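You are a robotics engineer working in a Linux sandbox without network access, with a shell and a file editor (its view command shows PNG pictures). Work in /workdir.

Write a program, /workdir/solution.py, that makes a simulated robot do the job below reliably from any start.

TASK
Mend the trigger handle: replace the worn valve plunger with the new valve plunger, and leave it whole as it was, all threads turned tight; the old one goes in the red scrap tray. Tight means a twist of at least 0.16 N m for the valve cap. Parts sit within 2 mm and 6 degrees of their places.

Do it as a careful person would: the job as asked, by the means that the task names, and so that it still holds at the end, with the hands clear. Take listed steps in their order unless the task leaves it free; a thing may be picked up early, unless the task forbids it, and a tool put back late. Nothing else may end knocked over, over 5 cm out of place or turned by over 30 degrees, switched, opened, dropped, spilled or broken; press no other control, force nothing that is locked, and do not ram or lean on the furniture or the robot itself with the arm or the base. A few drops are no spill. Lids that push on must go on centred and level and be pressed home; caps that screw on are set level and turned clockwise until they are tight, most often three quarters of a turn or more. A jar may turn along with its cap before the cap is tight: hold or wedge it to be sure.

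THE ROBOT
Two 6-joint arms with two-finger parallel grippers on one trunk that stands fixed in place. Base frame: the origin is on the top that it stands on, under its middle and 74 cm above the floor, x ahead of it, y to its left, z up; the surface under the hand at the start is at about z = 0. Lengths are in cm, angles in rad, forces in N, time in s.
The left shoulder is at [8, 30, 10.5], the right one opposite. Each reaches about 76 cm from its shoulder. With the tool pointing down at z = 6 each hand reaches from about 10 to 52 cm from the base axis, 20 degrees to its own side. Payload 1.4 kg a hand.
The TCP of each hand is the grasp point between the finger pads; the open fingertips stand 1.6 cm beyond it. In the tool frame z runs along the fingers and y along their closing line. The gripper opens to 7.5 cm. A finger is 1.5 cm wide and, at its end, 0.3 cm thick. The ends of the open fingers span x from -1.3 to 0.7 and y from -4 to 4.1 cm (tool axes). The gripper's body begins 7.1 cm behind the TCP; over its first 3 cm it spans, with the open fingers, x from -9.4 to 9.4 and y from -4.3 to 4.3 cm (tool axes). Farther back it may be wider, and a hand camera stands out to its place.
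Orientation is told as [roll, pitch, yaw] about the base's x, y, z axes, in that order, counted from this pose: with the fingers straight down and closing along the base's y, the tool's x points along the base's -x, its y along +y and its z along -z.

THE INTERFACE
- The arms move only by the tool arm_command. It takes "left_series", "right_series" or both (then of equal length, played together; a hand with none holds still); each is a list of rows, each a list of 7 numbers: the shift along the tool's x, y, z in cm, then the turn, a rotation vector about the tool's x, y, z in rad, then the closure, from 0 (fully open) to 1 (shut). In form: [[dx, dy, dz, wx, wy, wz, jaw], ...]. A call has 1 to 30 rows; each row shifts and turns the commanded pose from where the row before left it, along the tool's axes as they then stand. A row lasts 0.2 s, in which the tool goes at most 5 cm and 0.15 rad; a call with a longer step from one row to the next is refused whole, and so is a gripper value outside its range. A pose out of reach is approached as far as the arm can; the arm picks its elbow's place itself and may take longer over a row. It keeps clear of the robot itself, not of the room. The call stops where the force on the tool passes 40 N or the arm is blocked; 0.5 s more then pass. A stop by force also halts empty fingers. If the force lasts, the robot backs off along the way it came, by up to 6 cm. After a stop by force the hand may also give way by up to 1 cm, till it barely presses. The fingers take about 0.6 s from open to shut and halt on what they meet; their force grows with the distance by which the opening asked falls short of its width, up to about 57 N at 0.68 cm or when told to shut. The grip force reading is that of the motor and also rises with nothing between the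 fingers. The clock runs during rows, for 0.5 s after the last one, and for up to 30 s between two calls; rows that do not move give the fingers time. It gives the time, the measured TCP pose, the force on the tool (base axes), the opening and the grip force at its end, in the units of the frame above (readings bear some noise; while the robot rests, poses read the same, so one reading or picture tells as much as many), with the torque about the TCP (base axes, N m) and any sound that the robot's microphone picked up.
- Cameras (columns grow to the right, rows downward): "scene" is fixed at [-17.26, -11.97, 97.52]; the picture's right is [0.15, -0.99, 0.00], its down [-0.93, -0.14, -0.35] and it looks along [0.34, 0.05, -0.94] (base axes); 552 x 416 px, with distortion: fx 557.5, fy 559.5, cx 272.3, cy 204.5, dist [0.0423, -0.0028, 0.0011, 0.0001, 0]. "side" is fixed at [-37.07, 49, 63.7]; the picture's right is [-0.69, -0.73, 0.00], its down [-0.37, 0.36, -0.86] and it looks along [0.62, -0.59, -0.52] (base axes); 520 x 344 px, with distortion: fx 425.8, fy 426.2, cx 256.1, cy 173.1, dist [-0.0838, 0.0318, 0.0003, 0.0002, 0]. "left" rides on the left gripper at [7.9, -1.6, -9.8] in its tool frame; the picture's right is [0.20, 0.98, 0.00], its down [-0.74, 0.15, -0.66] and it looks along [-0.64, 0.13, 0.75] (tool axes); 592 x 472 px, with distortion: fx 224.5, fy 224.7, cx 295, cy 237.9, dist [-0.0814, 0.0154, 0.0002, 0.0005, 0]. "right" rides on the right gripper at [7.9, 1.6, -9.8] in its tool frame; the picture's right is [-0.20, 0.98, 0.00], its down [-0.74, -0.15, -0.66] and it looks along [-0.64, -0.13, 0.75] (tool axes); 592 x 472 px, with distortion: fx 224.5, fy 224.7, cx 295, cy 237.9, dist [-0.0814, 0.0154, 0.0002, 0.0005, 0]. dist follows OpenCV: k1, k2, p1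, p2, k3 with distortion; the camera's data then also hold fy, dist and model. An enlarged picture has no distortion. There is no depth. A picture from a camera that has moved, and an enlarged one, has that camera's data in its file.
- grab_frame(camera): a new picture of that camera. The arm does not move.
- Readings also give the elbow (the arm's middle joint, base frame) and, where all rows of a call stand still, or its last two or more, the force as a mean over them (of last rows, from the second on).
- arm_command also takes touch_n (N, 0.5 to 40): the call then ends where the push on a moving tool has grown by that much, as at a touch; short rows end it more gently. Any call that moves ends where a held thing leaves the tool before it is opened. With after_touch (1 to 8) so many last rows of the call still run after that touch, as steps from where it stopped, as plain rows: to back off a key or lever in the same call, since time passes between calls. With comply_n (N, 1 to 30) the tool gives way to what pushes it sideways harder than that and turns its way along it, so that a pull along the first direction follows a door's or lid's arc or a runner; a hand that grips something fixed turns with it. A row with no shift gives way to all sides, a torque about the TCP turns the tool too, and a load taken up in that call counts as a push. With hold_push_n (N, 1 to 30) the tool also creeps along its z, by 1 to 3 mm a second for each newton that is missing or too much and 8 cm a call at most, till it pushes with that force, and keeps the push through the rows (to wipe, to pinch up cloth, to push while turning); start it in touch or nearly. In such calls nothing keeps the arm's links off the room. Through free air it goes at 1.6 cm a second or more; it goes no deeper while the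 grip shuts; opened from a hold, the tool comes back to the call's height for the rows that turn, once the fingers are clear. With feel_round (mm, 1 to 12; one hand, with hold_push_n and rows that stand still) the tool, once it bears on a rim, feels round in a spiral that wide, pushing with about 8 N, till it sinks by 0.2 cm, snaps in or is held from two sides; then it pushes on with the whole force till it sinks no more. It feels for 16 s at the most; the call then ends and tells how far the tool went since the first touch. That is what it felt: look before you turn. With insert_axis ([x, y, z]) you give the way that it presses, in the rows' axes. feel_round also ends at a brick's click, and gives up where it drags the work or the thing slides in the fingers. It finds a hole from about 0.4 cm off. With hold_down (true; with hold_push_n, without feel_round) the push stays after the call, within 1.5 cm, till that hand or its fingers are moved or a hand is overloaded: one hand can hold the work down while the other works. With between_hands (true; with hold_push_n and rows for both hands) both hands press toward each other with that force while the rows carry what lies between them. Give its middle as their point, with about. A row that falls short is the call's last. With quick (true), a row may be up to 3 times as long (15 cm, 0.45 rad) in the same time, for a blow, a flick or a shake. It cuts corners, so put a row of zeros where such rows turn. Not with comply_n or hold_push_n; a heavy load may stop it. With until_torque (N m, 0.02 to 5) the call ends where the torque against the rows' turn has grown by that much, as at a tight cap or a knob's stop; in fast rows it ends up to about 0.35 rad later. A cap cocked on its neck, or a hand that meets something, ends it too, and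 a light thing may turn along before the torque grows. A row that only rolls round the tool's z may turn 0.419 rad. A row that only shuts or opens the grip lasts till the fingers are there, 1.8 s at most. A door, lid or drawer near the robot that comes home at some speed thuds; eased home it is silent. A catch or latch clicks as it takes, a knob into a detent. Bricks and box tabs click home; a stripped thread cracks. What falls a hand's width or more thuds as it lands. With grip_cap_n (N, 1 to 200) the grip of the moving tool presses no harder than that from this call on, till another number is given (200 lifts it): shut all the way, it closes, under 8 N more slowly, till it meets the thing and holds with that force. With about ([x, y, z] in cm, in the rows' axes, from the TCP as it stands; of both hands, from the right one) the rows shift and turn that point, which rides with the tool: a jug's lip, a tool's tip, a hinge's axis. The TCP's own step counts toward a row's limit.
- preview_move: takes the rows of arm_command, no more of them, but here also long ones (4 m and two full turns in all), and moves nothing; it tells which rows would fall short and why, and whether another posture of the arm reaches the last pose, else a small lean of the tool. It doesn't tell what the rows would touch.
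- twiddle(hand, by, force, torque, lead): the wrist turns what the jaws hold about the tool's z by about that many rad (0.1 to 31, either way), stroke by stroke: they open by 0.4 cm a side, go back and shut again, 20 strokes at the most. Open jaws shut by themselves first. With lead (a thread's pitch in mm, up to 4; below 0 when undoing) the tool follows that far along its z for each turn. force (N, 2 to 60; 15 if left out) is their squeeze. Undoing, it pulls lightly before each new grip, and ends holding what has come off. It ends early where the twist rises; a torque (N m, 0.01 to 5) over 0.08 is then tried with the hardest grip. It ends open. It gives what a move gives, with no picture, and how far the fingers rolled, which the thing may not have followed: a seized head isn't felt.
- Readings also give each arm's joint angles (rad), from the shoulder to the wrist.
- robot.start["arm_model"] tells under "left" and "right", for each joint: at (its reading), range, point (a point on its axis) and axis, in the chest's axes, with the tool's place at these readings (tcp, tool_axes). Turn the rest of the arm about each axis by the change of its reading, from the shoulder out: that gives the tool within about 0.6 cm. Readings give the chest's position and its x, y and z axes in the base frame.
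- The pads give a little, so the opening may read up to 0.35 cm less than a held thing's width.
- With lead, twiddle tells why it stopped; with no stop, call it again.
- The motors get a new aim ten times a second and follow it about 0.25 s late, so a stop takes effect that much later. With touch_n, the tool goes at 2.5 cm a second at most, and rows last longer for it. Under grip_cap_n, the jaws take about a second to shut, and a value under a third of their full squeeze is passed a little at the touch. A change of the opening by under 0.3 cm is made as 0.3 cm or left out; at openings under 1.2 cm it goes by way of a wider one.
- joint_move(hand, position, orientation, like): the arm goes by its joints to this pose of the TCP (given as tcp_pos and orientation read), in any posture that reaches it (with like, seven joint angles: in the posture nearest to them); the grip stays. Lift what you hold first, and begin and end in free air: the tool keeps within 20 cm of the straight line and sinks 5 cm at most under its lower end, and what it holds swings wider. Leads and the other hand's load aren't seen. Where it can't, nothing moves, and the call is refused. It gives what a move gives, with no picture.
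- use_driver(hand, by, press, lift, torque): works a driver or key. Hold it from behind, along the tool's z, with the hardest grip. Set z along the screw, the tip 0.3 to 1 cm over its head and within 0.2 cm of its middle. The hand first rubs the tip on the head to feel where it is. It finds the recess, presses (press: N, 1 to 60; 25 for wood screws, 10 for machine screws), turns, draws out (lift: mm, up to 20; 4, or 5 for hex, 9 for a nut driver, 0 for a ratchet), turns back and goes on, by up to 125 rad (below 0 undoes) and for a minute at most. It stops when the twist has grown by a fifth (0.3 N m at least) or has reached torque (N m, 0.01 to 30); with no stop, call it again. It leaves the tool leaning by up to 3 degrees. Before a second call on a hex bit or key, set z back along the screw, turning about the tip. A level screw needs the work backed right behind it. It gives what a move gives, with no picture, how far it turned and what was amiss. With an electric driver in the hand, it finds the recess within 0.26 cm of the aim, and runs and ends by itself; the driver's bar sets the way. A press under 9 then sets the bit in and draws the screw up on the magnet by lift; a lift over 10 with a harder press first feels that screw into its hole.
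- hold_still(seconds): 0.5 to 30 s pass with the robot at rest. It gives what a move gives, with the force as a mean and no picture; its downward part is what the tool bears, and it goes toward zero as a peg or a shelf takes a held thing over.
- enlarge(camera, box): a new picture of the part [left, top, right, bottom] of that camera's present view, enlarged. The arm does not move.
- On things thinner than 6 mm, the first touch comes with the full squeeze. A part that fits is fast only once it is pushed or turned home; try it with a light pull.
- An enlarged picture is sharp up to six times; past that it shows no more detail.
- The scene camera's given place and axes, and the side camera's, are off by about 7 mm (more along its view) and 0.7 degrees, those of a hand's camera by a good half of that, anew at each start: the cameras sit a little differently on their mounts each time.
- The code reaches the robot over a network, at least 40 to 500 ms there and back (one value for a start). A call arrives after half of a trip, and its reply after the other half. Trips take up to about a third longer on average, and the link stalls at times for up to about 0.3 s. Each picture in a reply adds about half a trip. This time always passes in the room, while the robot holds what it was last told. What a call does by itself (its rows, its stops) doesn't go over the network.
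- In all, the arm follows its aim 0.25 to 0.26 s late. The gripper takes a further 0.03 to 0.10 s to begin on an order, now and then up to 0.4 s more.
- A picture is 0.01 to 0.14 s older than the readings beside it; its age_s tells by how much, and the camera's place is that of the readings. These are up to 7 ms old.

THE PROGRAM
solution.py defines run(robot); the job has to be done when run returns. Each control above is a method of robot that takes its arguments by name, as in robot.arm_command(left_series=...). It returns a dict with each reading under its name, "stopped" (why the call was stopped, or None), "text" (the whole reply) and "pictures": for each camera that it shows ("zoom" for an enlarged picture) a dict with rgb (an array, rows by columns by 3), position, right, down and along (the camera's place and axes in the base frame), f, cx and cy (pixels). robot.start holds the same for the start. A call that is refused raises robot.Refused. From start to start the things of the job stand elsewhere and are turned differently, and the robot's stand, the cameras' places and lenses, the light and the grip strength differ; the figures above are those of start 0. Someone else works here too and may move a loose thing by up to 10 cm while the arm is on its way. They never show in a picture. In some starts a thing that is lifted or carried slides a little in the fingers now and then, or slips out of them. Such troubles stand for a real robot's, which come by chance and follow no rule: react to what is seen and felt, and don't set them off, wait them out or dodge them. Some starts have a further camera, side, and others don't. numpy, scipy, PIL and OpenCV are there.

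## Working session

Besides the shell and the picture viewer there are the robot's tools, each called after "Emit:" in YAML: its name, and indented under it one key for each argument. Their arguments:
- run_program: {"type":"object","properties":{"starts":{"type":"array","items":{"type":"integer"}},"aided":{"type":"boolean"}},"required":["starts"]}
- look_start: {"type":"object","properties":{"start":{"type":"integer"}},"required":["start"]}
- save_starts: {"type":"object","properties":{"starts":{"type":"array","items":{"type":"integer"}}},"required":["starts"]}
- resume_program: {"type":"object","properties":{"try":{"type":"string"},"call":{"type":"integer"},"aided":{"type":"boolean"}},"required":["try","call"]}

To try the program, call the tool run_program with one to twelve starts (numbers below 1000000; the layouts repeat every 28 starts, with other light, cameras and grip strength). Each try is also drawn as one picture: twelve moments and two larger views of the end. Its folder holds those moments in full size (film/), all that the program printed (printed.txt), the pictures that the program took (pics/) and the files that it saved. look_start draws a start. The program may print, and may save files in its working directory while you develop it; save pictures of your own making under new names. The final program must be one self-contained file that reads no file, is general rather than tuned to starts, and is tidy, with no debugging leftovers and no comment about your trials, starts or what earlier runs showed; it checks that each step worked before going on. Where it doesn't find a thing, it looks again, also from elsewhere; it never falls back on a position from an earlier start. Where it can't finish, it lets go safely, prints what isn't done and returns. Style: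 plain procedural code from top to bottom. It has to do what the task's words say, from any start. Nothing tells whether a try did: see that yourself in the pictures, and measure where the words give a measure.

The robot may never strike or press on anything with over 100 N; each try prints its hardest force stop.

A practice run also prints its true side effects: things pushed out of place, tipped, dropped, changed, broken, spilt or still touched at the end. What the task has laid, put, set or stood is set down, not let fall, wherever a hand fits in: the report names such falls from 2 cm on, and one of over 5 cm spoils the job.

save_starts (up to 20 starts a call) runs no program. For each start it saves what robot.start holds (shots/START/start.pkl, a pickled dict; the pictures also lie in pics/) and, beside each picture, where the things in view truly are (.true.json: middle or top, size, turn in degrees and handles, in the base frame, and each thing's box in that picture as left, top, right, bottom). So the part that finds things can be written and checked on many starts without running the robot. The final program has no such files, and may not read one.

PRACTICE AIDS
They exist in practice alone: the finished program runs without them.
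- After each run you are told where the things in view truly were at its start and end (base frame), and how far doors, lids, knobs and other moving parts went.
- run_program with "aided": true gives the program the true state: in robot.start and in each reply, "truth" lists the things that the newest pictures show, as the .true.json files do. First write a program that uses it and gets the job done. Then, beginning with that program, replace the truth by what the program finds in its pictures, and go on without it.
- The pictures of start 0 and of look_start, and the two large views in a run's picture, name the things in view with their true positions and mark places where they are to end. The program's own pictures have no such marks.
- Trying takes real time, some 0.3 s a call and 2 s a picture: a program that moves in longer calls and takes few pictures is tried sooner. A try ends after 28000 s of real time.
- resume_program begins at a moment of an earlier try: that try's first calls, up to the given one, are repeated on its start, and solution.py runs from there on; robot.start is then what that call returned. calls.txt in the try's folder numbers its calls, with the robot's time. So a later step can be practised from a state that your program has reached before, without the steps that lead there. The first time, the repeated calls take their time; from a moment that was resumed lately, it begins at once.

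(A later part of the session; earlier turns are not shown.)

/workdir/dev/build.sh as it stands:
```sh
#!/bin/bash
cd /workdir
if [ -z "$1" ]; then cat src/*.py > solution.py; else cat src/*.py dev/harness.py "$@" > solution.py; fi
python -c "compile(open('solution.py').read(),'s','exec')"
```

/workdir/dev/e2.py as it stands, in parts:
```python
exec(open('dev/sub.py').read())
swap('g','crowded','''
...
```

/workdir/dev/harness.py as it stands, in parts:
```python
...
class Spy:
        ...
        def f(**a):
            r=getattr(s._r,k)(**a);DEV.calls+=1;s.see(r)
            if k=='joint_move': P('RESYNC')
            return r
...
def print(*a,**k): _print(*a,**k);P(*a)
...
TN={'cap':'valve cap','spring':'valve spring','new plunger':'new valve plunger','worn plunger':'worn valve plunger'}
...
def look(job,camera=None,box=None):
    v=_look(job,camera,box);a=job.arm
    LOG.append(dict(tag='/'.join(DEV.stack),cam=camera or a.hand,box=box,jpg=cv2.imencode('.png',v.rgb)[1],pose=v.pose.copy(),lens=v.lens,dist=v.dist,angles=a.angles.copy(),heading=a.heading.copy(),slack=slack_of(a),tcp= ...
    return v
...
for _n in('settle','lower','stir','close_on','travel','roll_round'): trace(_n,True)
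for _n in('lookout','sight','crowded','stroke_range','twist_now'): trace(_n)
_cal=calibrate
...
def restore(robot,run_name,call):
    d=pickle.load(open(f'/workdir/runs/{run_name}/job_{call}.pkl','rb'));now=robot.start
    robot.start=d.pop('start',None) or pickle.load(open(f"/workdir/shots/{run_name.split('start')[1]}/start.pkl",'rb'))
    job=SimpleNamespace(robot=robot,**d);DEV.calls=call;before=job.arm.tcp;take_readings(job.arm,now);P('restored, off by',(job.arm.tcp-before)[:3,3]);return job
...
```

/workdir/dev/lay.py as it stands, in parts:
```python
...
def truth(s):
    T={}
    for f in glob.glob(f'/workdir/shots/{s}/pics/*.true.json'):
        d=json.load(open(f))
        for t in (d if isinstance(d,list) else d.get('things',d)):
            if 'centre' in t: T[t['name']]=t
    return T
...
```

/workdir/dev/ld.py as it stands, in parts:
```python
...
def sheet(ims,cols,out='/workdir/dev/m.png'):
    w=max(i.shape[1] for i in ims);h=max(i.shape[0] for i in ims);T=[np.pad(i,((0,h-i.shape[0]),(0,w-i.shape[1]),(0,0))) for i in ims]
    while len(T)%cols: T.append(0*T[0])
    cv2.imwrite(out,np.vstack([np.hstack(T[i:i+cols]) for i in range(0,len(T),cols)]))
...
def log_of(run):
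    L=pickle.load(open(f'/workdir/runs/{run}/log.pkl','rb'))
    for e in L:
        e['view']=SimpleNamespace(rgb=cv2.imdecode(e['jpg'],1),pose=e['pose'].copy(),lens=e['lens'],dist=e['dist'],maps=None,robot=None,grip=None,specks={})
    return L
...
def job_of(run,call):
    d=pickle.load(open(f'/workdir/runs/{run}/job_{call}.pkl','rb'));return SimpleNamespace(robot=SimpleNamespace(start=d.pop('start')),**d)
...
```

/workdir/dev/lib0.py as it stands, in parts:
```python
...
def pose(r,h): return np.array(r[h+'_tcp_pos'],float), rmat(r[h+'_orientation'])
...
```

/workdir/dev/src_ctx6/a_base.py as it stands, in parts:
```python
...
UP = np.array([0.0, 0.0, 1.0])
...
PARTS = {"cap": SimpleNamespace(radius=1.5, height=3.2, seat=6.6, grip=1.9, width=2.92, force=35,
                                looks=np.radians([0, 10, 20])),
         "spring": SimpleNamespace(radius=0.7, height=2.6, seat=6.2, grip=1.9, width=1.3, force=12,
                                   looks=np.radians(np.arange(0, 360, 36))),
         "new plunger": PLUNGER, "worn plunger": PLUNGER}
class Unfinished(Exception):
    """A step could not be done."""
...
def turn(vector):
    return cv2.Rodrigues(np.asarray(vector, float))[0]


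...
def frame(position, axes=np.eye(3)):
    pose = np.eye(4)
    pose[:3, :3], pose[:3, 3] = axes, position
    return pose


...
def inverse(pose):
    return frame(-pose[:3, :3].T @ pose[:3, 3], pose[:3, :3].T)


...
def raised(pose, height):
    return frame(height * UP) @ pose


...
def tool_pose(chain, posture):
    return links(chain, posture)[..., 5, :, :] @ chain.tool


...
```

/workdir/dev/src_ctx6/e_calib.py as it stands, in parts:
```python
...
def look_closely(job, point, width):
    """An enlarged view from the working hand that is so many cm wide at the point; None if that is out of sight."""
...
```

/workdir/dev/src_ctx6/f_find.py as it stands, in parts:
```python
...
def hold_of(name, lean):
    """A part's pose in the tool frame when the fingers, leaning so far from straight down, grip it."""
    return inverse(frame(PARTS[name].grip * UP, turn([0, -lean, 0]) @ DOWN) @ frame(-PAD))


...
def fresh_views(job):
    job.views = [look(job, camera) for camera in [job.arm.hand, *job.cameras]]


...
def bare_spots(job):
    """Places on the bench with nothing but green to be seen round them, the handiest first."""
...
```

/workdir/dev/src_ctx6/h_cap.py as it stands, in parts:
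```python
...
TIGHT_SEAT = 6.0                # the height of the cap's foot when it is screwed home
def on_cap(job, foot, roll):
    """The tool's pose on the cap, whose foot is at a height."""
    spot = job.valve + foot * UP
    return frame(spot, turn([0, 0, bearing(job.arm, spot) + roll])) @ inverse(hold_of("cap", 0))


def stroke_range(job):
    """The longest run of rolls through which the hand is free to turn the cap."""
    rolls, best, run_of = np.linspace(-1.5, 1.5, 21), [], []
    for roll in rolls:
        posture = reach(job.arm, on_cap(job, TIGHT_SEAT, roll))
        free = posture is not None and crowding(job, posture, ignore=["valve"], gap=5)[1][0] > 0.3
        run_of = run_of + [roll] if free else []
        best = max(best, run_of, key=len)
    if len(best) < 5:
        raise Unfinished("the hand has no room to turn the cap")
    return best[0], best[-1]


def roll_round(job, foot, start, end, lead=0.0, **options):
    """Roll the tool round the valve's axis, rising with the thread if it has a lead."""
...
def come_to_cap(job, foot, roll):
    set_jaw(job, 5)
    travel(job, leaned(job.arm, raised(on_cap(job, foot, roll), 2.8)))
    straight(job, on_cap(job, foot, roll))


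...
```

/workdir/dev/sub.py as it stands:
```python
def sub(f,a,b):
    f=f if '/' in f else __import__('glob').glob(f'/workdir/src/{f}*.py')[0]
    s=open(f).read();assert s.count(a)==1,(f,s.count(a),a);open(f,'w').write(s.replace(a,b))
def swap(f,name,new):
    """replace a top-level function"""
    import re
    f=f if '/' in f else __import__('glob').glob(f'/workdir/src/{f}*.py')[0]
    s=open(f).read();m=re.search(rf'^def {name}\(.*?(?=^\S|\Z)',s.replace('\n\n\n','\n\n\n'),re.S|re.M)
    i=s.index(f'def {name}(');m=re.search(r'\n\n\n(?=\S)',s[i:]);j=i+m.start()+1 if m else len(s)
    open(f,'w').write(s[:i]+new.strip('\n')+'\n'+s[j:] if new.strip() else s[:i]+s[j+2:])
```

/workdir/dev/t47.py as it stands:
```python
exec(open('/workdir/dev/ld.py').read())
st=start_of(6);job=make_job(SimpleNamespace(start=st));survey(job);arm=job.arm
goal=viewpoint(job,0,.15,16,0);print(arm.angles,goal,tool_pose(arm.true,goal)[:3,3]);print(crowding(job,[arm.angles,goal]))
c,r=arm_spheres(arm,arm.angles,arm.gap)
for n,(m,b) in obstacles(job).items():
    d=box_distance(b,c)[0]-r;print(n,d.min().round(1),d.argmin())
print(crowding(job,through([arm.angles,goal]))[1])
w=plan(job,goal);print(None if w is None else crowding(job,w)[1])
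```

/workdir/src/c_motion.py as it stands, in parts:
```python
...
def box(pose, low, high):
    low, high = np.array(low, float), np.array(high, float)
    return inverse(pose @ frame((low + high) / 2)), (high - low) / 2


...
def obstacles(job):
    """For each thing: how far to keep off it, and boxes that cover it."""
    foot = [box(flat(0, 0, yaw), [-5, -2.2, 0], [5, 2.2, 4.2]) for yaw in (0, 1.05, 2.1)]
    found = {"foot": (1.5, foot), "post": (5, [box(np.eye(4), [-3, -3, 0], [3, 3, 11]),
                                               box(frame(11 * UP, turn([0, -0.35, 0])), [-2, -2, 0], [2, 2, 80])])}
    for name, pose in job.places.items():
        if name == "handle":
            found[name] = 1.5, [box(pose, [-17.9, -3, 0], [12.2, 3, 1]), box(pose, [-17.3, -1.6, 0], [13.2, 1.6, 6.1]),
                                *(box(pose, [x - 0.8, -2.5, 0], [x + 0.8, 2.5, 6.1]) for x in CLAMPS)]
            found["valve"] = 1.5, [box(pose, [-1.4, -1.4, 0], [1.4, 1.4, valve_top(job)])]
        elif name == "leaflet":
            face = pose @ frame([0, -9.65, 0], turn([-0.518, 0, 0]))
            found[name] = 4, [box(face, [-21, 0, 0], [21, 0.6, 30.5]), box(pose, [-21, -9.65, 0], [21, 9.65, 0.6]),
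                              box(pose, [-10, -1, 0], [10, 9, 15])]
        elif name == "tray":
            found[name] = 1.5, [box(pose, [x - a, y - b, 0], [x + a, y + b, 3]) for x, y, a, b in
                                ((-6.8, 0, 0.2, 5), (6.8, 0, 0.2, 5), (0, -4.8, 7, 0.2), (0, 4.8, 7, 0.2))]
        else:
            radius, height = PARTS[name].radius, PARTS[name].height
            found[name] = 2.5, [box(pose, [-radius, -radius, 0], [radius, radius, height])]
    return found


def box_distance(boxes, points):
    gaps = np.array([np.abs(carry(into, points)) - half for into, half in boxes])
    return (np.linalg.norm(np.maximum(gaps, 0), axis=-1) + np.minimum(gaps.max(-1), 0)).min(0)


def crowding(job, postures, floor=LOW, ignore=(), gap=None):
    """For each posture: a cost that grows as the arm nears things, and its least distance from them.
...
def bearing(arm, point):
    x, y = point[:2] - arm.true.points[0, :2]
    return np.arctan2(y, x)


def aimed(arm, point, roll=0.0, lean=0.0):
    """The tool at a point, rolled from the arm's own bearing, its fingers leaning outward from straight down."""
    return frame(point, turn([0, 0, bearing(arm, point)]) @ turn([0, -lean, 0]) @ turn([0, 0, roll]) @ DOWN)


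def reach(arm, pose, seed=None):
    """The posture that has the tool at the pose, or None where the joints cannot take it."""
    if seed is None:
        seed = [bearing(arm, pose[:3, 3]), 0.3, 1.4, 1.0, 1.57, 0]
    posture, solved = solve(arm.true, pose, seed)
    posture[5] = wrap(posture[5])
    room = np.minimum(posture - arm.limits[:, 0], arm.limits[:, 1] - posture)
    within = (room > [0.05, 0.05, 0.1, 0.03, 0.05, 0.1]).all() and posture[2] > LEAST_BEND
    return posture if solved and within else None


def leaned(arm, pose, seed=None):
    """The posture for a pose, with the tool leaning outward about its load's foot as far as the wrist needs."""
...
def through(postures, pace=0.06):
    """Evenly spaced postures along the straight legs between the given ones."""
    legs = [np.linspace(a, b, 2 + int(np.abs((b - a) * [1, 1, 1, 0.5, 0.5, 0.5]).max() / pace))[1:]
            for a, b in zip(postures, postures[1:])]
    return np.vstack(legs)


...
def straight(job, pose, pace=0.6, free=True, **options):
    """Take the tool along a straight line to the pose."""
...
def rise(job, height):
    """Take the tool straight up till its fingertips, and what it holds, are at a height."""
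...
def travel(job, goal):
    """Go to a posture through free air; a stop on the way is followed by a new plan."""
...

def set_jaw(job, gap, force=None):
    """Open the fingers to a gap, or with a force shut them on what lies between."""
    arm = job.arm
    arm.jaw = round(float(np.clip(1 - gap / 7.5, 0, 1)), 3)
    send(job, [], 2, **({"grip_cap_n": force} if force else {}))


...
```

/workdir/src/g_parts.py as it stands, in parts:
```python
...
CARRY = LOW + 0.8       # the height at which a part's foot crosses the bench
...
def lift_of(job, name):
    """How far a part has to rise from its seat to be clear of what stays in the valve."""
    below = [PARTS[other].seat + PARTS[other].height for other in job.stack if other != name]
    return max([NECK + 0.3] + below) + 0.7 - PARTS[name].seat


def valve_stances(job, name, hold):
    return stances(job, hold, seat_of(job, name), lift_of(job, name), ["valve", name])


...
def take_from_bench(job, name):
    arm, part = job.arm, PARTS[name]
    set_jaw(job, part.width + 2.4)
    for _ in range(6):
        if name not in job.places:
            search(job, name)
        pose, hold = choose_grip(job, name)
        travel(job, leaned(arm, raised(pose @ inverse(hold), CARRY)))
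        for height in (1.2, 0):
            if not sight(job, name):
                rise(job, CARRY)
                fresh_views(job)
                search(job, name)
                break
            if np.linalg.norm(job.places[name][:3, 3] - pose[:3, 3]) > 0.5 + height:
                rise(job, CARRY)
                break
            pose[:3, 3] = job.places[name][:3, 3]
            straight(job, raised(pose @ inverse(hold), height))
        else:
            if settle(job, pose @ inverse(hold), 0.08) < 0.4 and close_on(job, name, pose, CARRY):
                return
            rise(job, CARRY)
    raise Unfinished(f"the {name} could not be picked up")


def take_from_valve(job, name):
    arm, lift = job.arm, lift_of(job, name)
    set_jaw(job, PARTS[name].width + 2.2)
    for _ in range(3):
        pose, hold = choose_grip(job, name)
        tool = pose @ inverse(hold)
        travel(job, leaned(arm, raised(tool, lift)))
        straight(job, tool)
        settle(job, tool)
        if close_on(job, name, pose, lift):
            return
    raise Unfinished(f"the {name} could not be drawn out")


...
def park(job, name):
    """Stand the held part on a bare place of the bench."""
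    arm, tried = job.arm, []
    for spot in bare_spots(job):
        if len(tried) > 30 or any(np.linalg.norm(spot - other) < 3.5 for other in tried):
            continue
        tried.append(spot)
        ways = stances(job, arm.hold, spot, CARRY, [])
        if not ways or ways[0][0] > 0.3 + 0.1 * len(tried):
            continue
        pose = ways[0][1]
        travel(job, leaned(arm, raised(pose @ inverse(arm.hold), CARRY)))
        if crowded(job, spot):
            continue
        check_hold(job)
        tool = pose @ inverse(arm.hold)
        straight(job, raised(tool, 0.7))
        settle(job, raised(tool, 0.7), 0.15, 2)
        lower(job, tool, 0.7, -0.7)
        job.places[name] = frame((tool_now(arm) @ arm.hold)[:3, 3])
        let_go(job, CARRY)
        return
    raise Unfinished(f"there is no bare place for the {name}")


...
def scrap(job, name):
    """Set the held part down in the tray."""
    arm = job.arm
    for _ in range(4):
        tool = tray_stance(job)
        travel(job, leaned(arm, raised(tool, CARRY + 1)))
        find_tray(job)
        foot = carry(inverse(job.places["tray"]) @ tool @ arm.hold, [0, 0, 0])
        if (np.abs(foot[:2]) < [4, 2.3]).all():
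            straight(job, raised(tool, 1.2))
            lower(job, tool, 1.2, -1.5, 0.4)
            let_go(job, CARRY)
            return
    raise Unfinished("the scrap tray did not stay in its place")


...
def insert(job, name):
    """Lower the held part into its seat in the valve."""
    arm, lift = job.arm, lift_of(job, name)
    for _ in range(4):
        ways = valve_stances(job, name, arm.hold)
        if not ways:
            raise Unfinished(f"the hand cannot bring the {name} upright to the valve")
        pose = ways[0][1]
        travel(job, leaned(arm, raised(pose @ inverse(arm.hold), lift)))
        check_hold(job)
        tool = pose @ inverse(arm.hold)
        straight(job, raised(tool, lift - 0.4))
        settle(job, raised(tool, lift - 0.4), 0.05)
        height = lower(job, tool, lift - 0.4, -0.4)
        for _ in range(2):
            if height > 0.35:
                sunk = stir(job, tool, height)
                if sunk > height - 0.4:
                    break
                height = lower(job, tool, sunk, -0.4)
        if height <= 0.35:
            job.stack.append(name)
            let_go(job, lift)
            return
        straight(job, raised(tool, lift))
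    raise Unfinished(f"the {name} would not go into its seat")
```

```bash
cd /workdir && cat > dev/e3.py <<'EOF'
exec(open('dev/sub.py').read())
sub('c','''        seed = [bearing(arm, pose[:3, 3]), 0.3, 1.4, 1.0, 1.57, 0]''',
'''        seed = [bearing(arm, pose[:3, 3]) * arm.true.axes[0, 2], 0.3, 1.4, 1.0, 1.57, 0]''')
sub('c','''            found[name] = 4, [box(face, [-21, 0, 0], [21, 0.6, 30.5]), box(pose, [-21, -9.65, 0], [21, 9.65, 0.6]),
                              box(pose, [-10, -1, 0], [10, 9, 15])]''',
'''            found[name] = 5, [box(face, [-20, 0, 0], [20, 0.6, 29.5]), box(pose, [-21, -9.65, 0], [21, 9.65, 0.6]),
                              box(pose, [-10, -1, 0], [10, 9, 15])]''')
swap('c','plan','''
def way_points(arm, start, goal):
    """Postures that a way may pass: near its ends, and with the arm drawn in at several bearings and rolls."""
    near = [leaned(arm, raised(tool_pose(arm.true, end), lift), end) for end in (start, goal) for lift in (2, 4, 7)]
    near += [end + [swing, 0, 0, 0, 0, 0] for end in (start, goal) for swing in (-0.3, -0.15, 0.15, 0.3)]
    drawn = [reach(arm, aimed(arm, arm.true.points[0] * [1, 1, 0] + [radius, 0, height], 0, lean))
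             for radius, height, lean in ((15, 15, 0.1), (20, 20, 0.3), (28, 15, 0.1), (26, 25, 0.5), (36, 20, 0.4))]
    swings = [(start[0] + goal[0]) / 2] + [end[0] + swing for end in (start, goal) for swing in (-0.3, 0, 0.3)]
    return np.array([posture for posture in near if posture is not None]
                    + [[swing, *posture[1:5], roll] for posture in drawn if posture is not None
                       for swing in swings for roll in (start[5], goal[5], -1.4, 0, 1.4)])


def plan(job, goal):
    """The least crowded way from the present posture to the goal, by up to two way points; None if all are blocked."""
    start, blocked = job.arm.angles, 1000
    ends_cost, ends_room = crowding(job, [start, goal])
    least = min(ends_room.min(), 0.5) - 0.7

    def rate(legs):
        steps = [through(leg) for leg in legs]
        cost, room = crowding(job, np.vstack(steps))
        cost = 0.03 + np.maximum(cost - ends_cost.max(), 0) + blocked * (room < least)
        return np.add.reduceat(cost, np.cumsum([0] + [len(leg) for leg in steps[:-1]]))

    ways = [(rate([[start, goal]])[0], [])]
    if ways[0][0] > 0.03 * len(through([start, goal])) + 0.05:
        points = way_points(job.arm, start, goal)
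        out, back = rate([[start, point] for point in points]), rate([[point, goal] for point in points])
        pairs = [(first, last) for first in np.argsort(out)[:16] for last in np.argsort(back)[:16]]
        between = rate([points[[first, last]] for first, last in pairs])
        ways += [(cost, [point]) for cost, point in zip(out + back, points)]
        ways += [(out[first] + cost + back[last], points[[first, last]]) for cost, (first, last) in zip(between, pairs)]
    cost, points = min(ways, key=lambda way: way[0])
    return through([start, *points, goal], 0.1) if cost < blocked else None
''')
sub('c','''def set_jaw(''','''def hover(job, tool, lift):
    """Go to where the tool stands so high over a pose."""
    travel(job, leaned(job.arm, raised(tool, lift), leaned(job.arm, tool)))


def set_jaw(''')
s=open('src/g_parts.py').read()
import re
s=s.replace("travel(job, leaned(arm, raised(pose @ inverse(hold), CARRY)))","hover(job, pose @ inverse(hold), CARRY)")
s=s.replace("travel(job, leaned(arm, raised(tool, lift)))","hover(job, tool, lift)")
s=s.replace("travel(job, leaned(arm, raised(pose @ inverse(arm.hold), CARRY)))","hover(job, pose @ inverse(arm.hold), CARRY)")
s=s.replace("travel(job, leaned(arm, raised(tool, CARRY + 1)))","hover(job, tool, CARRY)")
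s=s.replace("travel(job, leaned(arm, raised(pose @ inverse(arm.hold), lift)))","hover(job, pose @ inverse(arm.hold), lift)")
open('src/g_parts.py','w').write(s)
sub('h','travel(job, leaned(job.arm, raised(on_cap(job, foot, roll), 2.8)))','hover(job, on_cap(job, foot, roll), 2.8)')
swap('h','stroke_range','''
def stroke_range(job):
    """The longest run of rolls through which the hand is free to turn the cap."""
    rolls, best, run_of = np.linspace(-1.5, 1.5, 21), [], []
    postures = [reach(job.arm, on_cap(job, TIGHT_SEAT, roll)) for roll in rolls]
    rooms = [-np.inf if posture is None else crowding(job, posture, ignore=["valve"], gap=5)[1][0]
             for posture in postures]
    for roll, room in zip(rolls, rooms):
        run_of = run_of + [roll] if room > np.clip(max(rooms) - 0.9, -1, 0.3) else []
        best = max(best, run_of, key=len)
    if len(best) < 5:
        raise Unfinished("the hand has no room to turn the cap")
    return best[0], best[-1]
''')
EOF
python dev/e3.py; python dev/t47.py; cat > dev/t54.py <<'EOF'
exec(open('/workdir/dev/ld.py').read())
job=job_of('021_start124',12);print(stroke_range(job))
job=job_of('021_start446',209);arm=job.arm;pose=valve_stances(job,'cap',arm.hold)[0][1];tool=pose@inverse(arm.hold)
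goal=leaned(arm,raised(tool,lift_of(job,'cap')));t0=time.time();w=plan(job,goal);print(time.time()-t0,arm.angles,goal,crowding(job,[arm.angles,goal]),None if w is None else (crowding(job,w)[1],w))
for r in('018_start7','018_start13','018_start2'):
    M=[m for m in pickle.load(open(f'runs/{r}/moves.pkl','rb')) if m['tag'].startswith('insert/lower')];v=pickle.load(open(sorted(glob.glob(f'runs/{r}/job_*.pkl'))[0],'rb'))['valve']
    for n in('new plunger','spring','cap'): print(r,n,np.array([(m['tool'][:3,3]-v) for m in M if m['held']==n]).T[:2])
EOF
python dev/t54.py
```

```text
[-0.    0.44  1.33  1.37  1.59 -0.01] [ 1.15 -0.19  1.84  1.34  1.57 -0.  ] [14.6 10.7 16. ]
(array([2.56, 0.  ]), array([0.68, 3.72]))
foot 21.2 0
post 22.0 0
leaflet 0.7 29
handle 3.8 2
valve 13.3 0
tray 7.4 2
[-0.66 -1.81 -3.1  -2.92 -1.64 -1.78 -1.31 -1.48 -1.56  0.01  1.61  3.24  3.94  3.96  3.98  4.01  3.95  3.86  3.78  3.72]
[0.14 0.53 1.   2.19 3.88 3.94 3.9  3.87 3.93 2.98 2.54 3.6  3.71 3.7  3.72 3.75 3.8  3.87 3.94 3.98 3.98 3.83 3.72]
(np.float64(0.2999999999999998), np.float64(1.5))
2.016111135482788 [-0.17  0.49  1.39  1.28  1.6   1.28] [ 0.82 -0.38  2.14  1.39  1.59  0.14] (array([0.53, 0.66]), array([0.6, 0.7])) (array([0.64, 0.68, 2.98, 2.98, 2.98, 3.01, 3.05, 2.88, 3.19, 3.24, 3.27, 3.26, 3.12, 3.02, 2.98, 2.99, 3.05, 3.06, 3.  , 0.7 ]), array([[-0.24,  0.42,  1.37,  1.28,  1.6 ,  1.28],
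       [-0.32,  0.34,  1.36,  1.27,  1.6 ,  1.28],
       [-0.39,  0.26,  1.34,  1.26,  1.59,  1.28],
       [-0.47,  0.18,  1.33,  1.25,  1.59,  1.28],
       [-0.37,  0.12,  1.38,  1.27,  1.59,  1.19],
       [-0.27,  0.06,  1.43,  1.29,  1.59,  1.1 ],
       [-0.18, -0.01,  1.48,  1.3 ,  1.59,  1.01],
       [-0.08, -0.07,  1.53,  1.32,  1.59,  0.93],
       [ 0.02, -0.13,  1.58,  1.34,  1.58,  0.84],
       [ 0.11, -0.19,  1.62,  1.36,  1.58,  0.75],
       [ 0.21, -0.26,  1.67,  1.37,  1.58,  0.66],
       [ 0.31, -0.32,  1.72,  1.39,  1.58,  0.57],
       [ 0.4 , -0.38,  1.77,  1.41,  1.58,  0.48],
       [ 0.5 , -0.45,  1.82,  1.43,  1.57,  0.39],
       [ 0.6 , -0.51,  1.87,  1.45,  1.57,  0.3 ],
       [ 0.69, -0.57,  1.92,  1.46,  1.57,  0.21],
       [ 0.79, -0.64,  1.97,  1.48,  1.57,  0.12],
       [ 0.8 , -0.55,  2.03,  1.45,  1.57,  0.13],
       [ 0.81, -0.47,  2.08,  1.42,  1.58,  0.14],
       [ 0.82, -0.38,  2.14,  1.39,  1.59,  0.14]]))
018_start7 new plunger [[-0.11 -0.15 -0.14 -0.18  0.08  0.07  0.15  0.18  0.16  0.16  0.19  0.2   0.19  0.22  0.13  0.2   0.21]
 [ 0.04  0.04 -0.01  0.02  0.09  0.05  0.09  0.11  0.13  0.13  0.15  0.13  0.19  0.13  0.2   0.09  0.15]]
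018_start7 spring [[-0.05 -0.01 -0.02  0.03 -0.04 -0.04  0.02 -0.   -0.01  0.  ]
 [ 0.05  0.03  0.09  0.03  0.09  0.05  0.14  0.06  0.04  0.09]]
018_start7 cap [[0.19 0.2  0.26 0.17 0.16 0.25 0.12 0.19 0.25 0.26]
 [0.11 0.12 0.14 0.09 0.12 0.11 0.15 0.1  0.12 0.1 ]]
018_start13 new plunger [[-0.27 -0.13 -0.08 -0.02  0.01 -0.02 -0.02 -0.03  0.01 -0.    0.02  0.02  0.01]
 [-0.04 -0.01 -0.02  0.01 -0.01 -0.02  0.02  0.01 -0.04  0.05  0.01  0.02 -0.02]]
018_start13 spring [[ 0.21  0.23  0.27  0.28  0.23  0.21  0.22  0.25  0.23  0.21]
 [-0.01  0.05  0.03 -0.07  0.04  0.04  0.05  0.07 -0.    0.04]]
018_start13 cap [[-0.01  0.01  0.05  0.04 -0.01 -0.07  0.03  0.03  0.04  0.02]
 [-0.05  0.04  0.02  0.07 -0.04 -0.07 -0.08 -0.1  -0.04  0.07]]
018_start2 new plunger [[ 0.01  0.05  0.   -0.01 -0.04  0.02 -0.02  0.    0.01  0.01  0.01 -0.   -0.  ]
 [ 0.05 -0.03 -0.09 -0.01 -0.04 -0.05 -0.06 -0.02 -0.11 -0.07 -0.06 -0.06 -0.06]]
018_start2 spring [[ 0.14  0.03  0.1   0.05  0.03  0.07  0.09  0.11  0.07  0.12]
 [-0.19 -0.19 -0.18 -0.15 -0.13 -0.15 -0.12 -0.06 -0.13 -0.11]]
018_start2 cap [[-0.02 -0.07 -0.13 -0.06 -0.09 -0.1  -0.16 -0.11 -0.03 -0.06]
 [ 0.03  0.05 -0.02  0.03  0.    0.1   0.02  0.02 -0.04 -0.07]]
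```

```bash
cd /workdir && grep -h "> take_from_valve spring" runs/021_start329/trace.txt runs/021_start183/trace.txt runs/021_start271/trace.txt; cat > dev/x5.py <<'EOF'
def tagged(tag,f):
    DEV.stack.append(tag)
    try: return f()
    finally: DEV.stack.pop()
def valve_views(job,name,tag):
    hold=hold_of(name,0);set_jaw(job,PARTS[name].width+2.2);ways=valve_stances(job,name,hold)
    for c,pose in [ways[0],ways[len(ways)//2],ways[-3]]:
        hover(job,pose@inverse(hold),lift_of(job,name));tagged(tag,lambda:look_closely(job,job.valve+7.7*UP,7.5))
def drop(job,name,lean,roll):
    arm=job.arm
    for spot in bare_spots(job):
        if any(np.linalg.norm(spot-p[:3,3])<11 for n,p in job.places.items() if n in PARTS): continue
        if box_distance(obstacles(job)['handle'][1],spot)<7: continue
        t=aimed(arm,spot+8*UP,roll,lean);q=reach(arm,t);q2=reach(arm,raised(t,-3.5))
        if q is None or q2 is None or crowding(job,q)[1][0]<0 or crowding(job,q2,0)[1][0]<-3.2: continue
        travel(job,q);straight(job,raised(t,-3.5));name,arm.held=arm.held,None;set_jaw(job,5);rise(job,8);fresh_views(job)
        T=DEV.truth[TN[name]];print(name,T);job.places[name]=frame(np.array(T['centre'])*[1,1,0]);return
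def _run(robot):
    run_name,call=RUN;job=restore(robot,run_name,call);arm=job.arm
    valve_views(job,'spring','V spring')
    take_from_valve(job,'spring');drop(job,'spring',.75,.3)
    valve_views(job,'worn plunger','V worn')
    take_from_valve(job,'worn plunger');drop(job,'worn plunger',.75,-.5)
    valve_views(job,'new plunger','V empty')
    take_from_bench(job,'cap');drop(job,'cap',.8,.6)
    take_from_bench(job,'new plunger');drop(job,'new plunger',.75,0)
    for name in PARTS:
        spot=job.places[name][:3,3];n=0
        for roll,back,h in((0,0,11),(1.2,0,11),(-1.2,0,11),(0,-3,11),(.6,4,11),(-.6,0,8)):
            ahead=turn([0,0,bearing(arm,spot)+roll])[:,0];q=leaned(arm,aimed(arm,spot+h*UP-back*ahead,roll))
            if q is not None and crowding(job,q)[1][0]>.5:
                travel(job,q)
                if n==0: tagged('W '+name,lambda:look(job))
                tagged('L '+name,lambda:look_closely(job,spot+UP,9));n+=1
EOF
echo "RUN='021_start329',$(grep -h '> take_from_valve spring' runs/021_start329/trace.txt | sed 's/.* c\([0-9]*\)\].*/\1/')" > dev/r.py; cat dev/r.py; dev/build.sh dev/x5.py dev/r.py
```

```text
[198s c76] > take_from_valve spring
[193s c81] > take_from_valve spring
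[191s c77] > take_from_valve spring
RUN='021_start329',76
```

Emit:
resume_program:
  try: "021_start329"
  call: 76
  aided: true

```text
start 329: the program ran to its end; ended at 280 s after 42 calls; force stops 0; side effects: none; picture: runs/026_start329/film.png
truly, at the start (base frame, cm): new valve plunger middle [22.9, -57.6, 2.3], turned 10.0 degrees; valve cap middle [14.5, -20.0, 7.6], turned -90.0 degrees; red scrap tray top [14.6, 6.8, 0.4], turned -92.0 degrees; leaflet middle [45.6, -26.6, 13.3], turned -94.0 degrees; spares board middle [12.0, -43.5, 0.8], turned -90.0 degrees; red scrap tray middle [14.6, 6.8, 1.5], turned -92.0 degrees
truly, at the end (base frame, cm): new valve plunger middle [22.9, -57.6, 2.3], turned 10.0 degrees; valve spring middle [25.6, -20.6, 0.7], turned -58.0 degrees; valve cap middle [21.9, -43.9, 1.6], turned -140.0 degrees; worn valve plunger middle [14.5, -20.0, 6.3], turned -91.0 degrees; red scrap tray top [14.6, 6.8, 0.4], turned -92.0 degrees; spares board middle [12.0, -43.5, 0.8], turned -90.0 degrees; red scrap tray middle [14.6, 6.8, 1.5], turned -92.0 degrees; leaflet middle [45.6, -26.6, 13.3], turned -94.0 degrees
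spring {'name': 'valve spring', 'centre': [25.6, -20.6, 0.7], 'size': [1.4, 1.4, 2.6], 'yaw': -58.0, 'tilt': 90, 'foot_top_z': [-0.3, 1.6]}
Traceback (most recent call last):
  File "solution.py", line 1691, in run
    try: _run(Spy(robot))
         ~~~~^^^^^^^^^^^^
  File "solution.py", line 1726, in _run
    valve_views(job,'new plunger','V empty')
    ~~~~~~~~~~~^^^^^^^^^^^^^^^^^^^^^^^^^^^^^
  File "solution.py", line 1709, in valve_views
    for c,pose in [ways[0],ways[len(ways)//2],ways[-3]]:
                   ~~~~^^^
IndexError: list index out of range
```

```bash
cd /workdir && sed -i 's/<11 for n,p/<8 for n,p/; s/spot)<7: continue/spot)<5: continue/; s/^def _run(robot):/    raise Unfinished("nowhere to drop")\ndef _run(robot):/' dev/x5.py && echo "RUN='018_start13',$(grep -h '> take_from_valve spring' runs/018_start13/trace.txt | sed 's/.* c\([0-9]*\)\].*/\1/')" > dev/r.py; cat dev/r.py; dev/build.sh dev/x5.py dev/r.py; python - <<'EOF'
exec(open('/workdir/dev/ld.py').read())
L=log_of('026_start329');ims=[]
for e in L:
    if e['tag'].startswith('V'): im=cv2.resize(e['view'].rgb[:,:,::-1],None,fx=.7,fy=.7,interpolation=cv2.INTER_AREA);ims.append(im)
sheet(ims,3)
EOF
```

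```text
RUN='018_start13',84
```

View /workdir/dev/m.png

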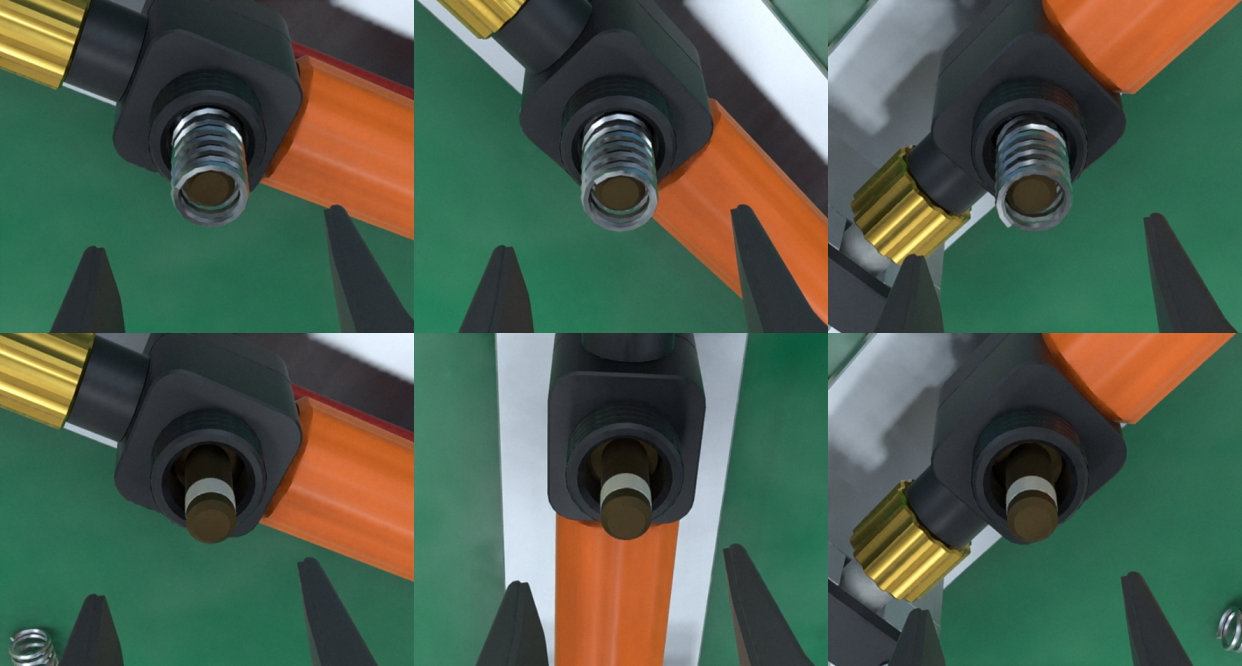

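Emit:
resume_program:
  try: "018_start13"
  call: 84
  aided: true

```text
start 13: the program ran to its end; ended at 269 s after 45 calls; force stops 0; side effects: th worn is still touched; picture: runs/027_start13/film.png
truly, at the start (base frame, cm): new valve plunger middle [45.1, -22.8, 2.3], turned -139.0 degrees; valve cap middle [39.2, -24.4, 7.6], turned 135.0 degrees; red scrap tray top [60.5, -31.2, 0.4], turned 98.0 degrees; red scrap tray middle [60.5, -31.2, 1.5], turned 98.0 degrees; leaflet middle [24.3, -55.1, 13.3], turned 140.0 degrees; spares board middle [24.4, -6.0, 0.8], turned 135.0 degrees
truly, at the end (base frame, cm): new valve plunger middle [45.1, -22.8, 2.3], turned -139.0 degrees; valve spring middle [29.7, -27.9, 0.7], turned 87.0 degrees; valve cap middle [18.0, -16.3, 1.6], turned 177.0 degrees; worn valve plunger middle [39.2, -24.4, 10.0], turned 133.0 degrees; red scrap tray top [60.5, -31.2, 0.4], turned 98.0 degrees; red scrap tray middle [60.5, -31.2, 1.5], turned 98.0 degrees; spares board middle [24.4, -6.0, 0.8], turned 135.0 degrees; leaflet middle [24.3, -55.1, 13.3], turned 140.0 degrees
spring {'name': 'valve spring', 'centre': [29.7, -27.9, 0.7], 'size': [1.4, 1.4, 2.6], 'yaw': 87.0, 'tilt': 90, 'foot_top_z': [-0.3, 1.6]}
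Traceback (most recent call last):
  File "solution.py", line 1691, in run
    try: _run(Spy(robot))
         ~~~~^^^^^^^^^^^^
  File "solution.py", line 1726, in _run
    take_from_valve(job,'worn plunger');drop(job,'worn plunger',.75,-.5)
                                        ~~~~^^^^^^^^^^^^^^^^^^^^^^^^^^^^
  File "solution.py", line 1720, in drop
    raise Unfinished("nowhere to drop")
<run_path>.Unfinished: nowhere to drop
```

```bash
cd /workdir && python - <<'EOF'
s=open('dev/x5.py').read()
s=s.replace("t=aimed(arm,spot+8*UP,roll,lean);q=reach(arm,t);q2=reach(arm,raised(t,-3.5))","t=aimed(arm,spot+10*UP,roll,lean);q=reach(arm,t);q2=reach(arm,raised(t,-5))")
s=s.replace(" or crowding(job,q2,0)[1][0]<-3.2"," or crowding(job,q2,0)[1][0]<-4.2").replace("straight(job,raised(t,-3.5))","straight(job,raised(t,-5))").replace("rise(job,8);fresh_views(job)","rise(job,8);job.views.append(look(job));look(job,'scene')")
s=s.replace("def drop(job,name,lean,roll):\n    arm=job.arm\n    for spot in bare_spots(job):","def drop(job,name,lean,roll):\n    arm=job.arm\n    for spot,roll in((s,r) for s in bare_spots(job) for r in(roll,0,-roll)):")
open('dev/x5.py','w').write(s)
EOF
dev/build.sh dev/x5.py dev/r.py
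```

```text
(no output)
```

Emit:
resume_program:
  try: "018_start13"
  call: 84
  aided: true

```text
start 13: the program ran to its end; ended at 459 s after 147 calls; force stops 0; side effects: none; picture: runs/028_start13/film.png
truly, at the start (base frame, cm): new valve plunger middle [45.1, -22.8, 2.3], turned -139.0 degrees; valve cap middle [39.2, -24.4, 7.6], turned 135.0 degrees; red scrap tray top [60.5, -31.2, 0.4], turned 98.0 degrees; red scrap tray middle [60.5, -31.2, 1.5], turned 98.0 degrees; leaflet middle [24.3, -55.1, 13.3], turned 140.0 degrees; spares board middle [24.4, -6.0, 0.8], turned 135.0 degrees
truly, at the end (base frame, cm): new valve plunger middle [37.7, -36.1, 0.7], turned -103.0 degrees; valve spring middle [29.7, -26.9, 0.7], turned -96.0 degrees; valve cap middle [21.1, -13.5, 1.5], turned -90.0 degrees; worn valve plunger middle [27.9, -36.0, 0.7], turned 72.0 degrees; red scrap tray top [60.5, -31.2, 0.4], turned 98.0 degrees; leaflet middle [24.3, -55.1, 13.3], turned 140.0 degrees; spares board middle [24.4, -6.0, 0.8], turned 135.0 degrees; red scrap tray middle [60.5, -31.2, 1.5], turned 98.0 degrees
spring {'name': 'valve spring', 'centre': [29.7, -26.9, 0.7], 'size': [1.4, 1.4, 2.6], 'yaw': -96.0, 'tilt': 90, 'foot_top_z': [-0.3, 1.6]}
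worn plunger {'name': 'worn valve plunger', 'centre': [27.9, -36.0, 0.7], 'size': [1.5, 1.5, 4.5], 'yaw': 72.0, 'tilt': 90, 'foot_top_z': [-0.1, 1.6]}
cap {'name': 'valve cap', 'centre': [21.1, -13.5, 1.5], 'size': [3.0, 3.0, 3.2], 'yaw': -90.0, 'tilt': 90, 'foot_top_z': [-0.5, 3.5]}
new plunger {'name': 'new valve plunger', 'centre': [37.7, -36.1, 0.7], 'size': [1.5, 1.5, 4.5], 'yaw': -103.0, 'tilt': 90, 'foot_top_z': [-0.3, 1.8]}
```

```bash
cd /workdir
python - <<'EOF'
exec(open('/workdir/dev/ld.py').read())
L=log_of('028_start13');ims=[]
for e in L:
    if e['tag'].startswith('L'): im=cv2.resize(e['view'].rgb[36:436,96:496,::-1],None,fx=.72,fy=.72,interpolation=cv2.INTER_AREA);cv2.putText(im,str(e['call']),(5,18),0,.55,(0,0,255),2);ims.append(im)
sheet(ims,6)
EOF
```

```text
(no output)
```

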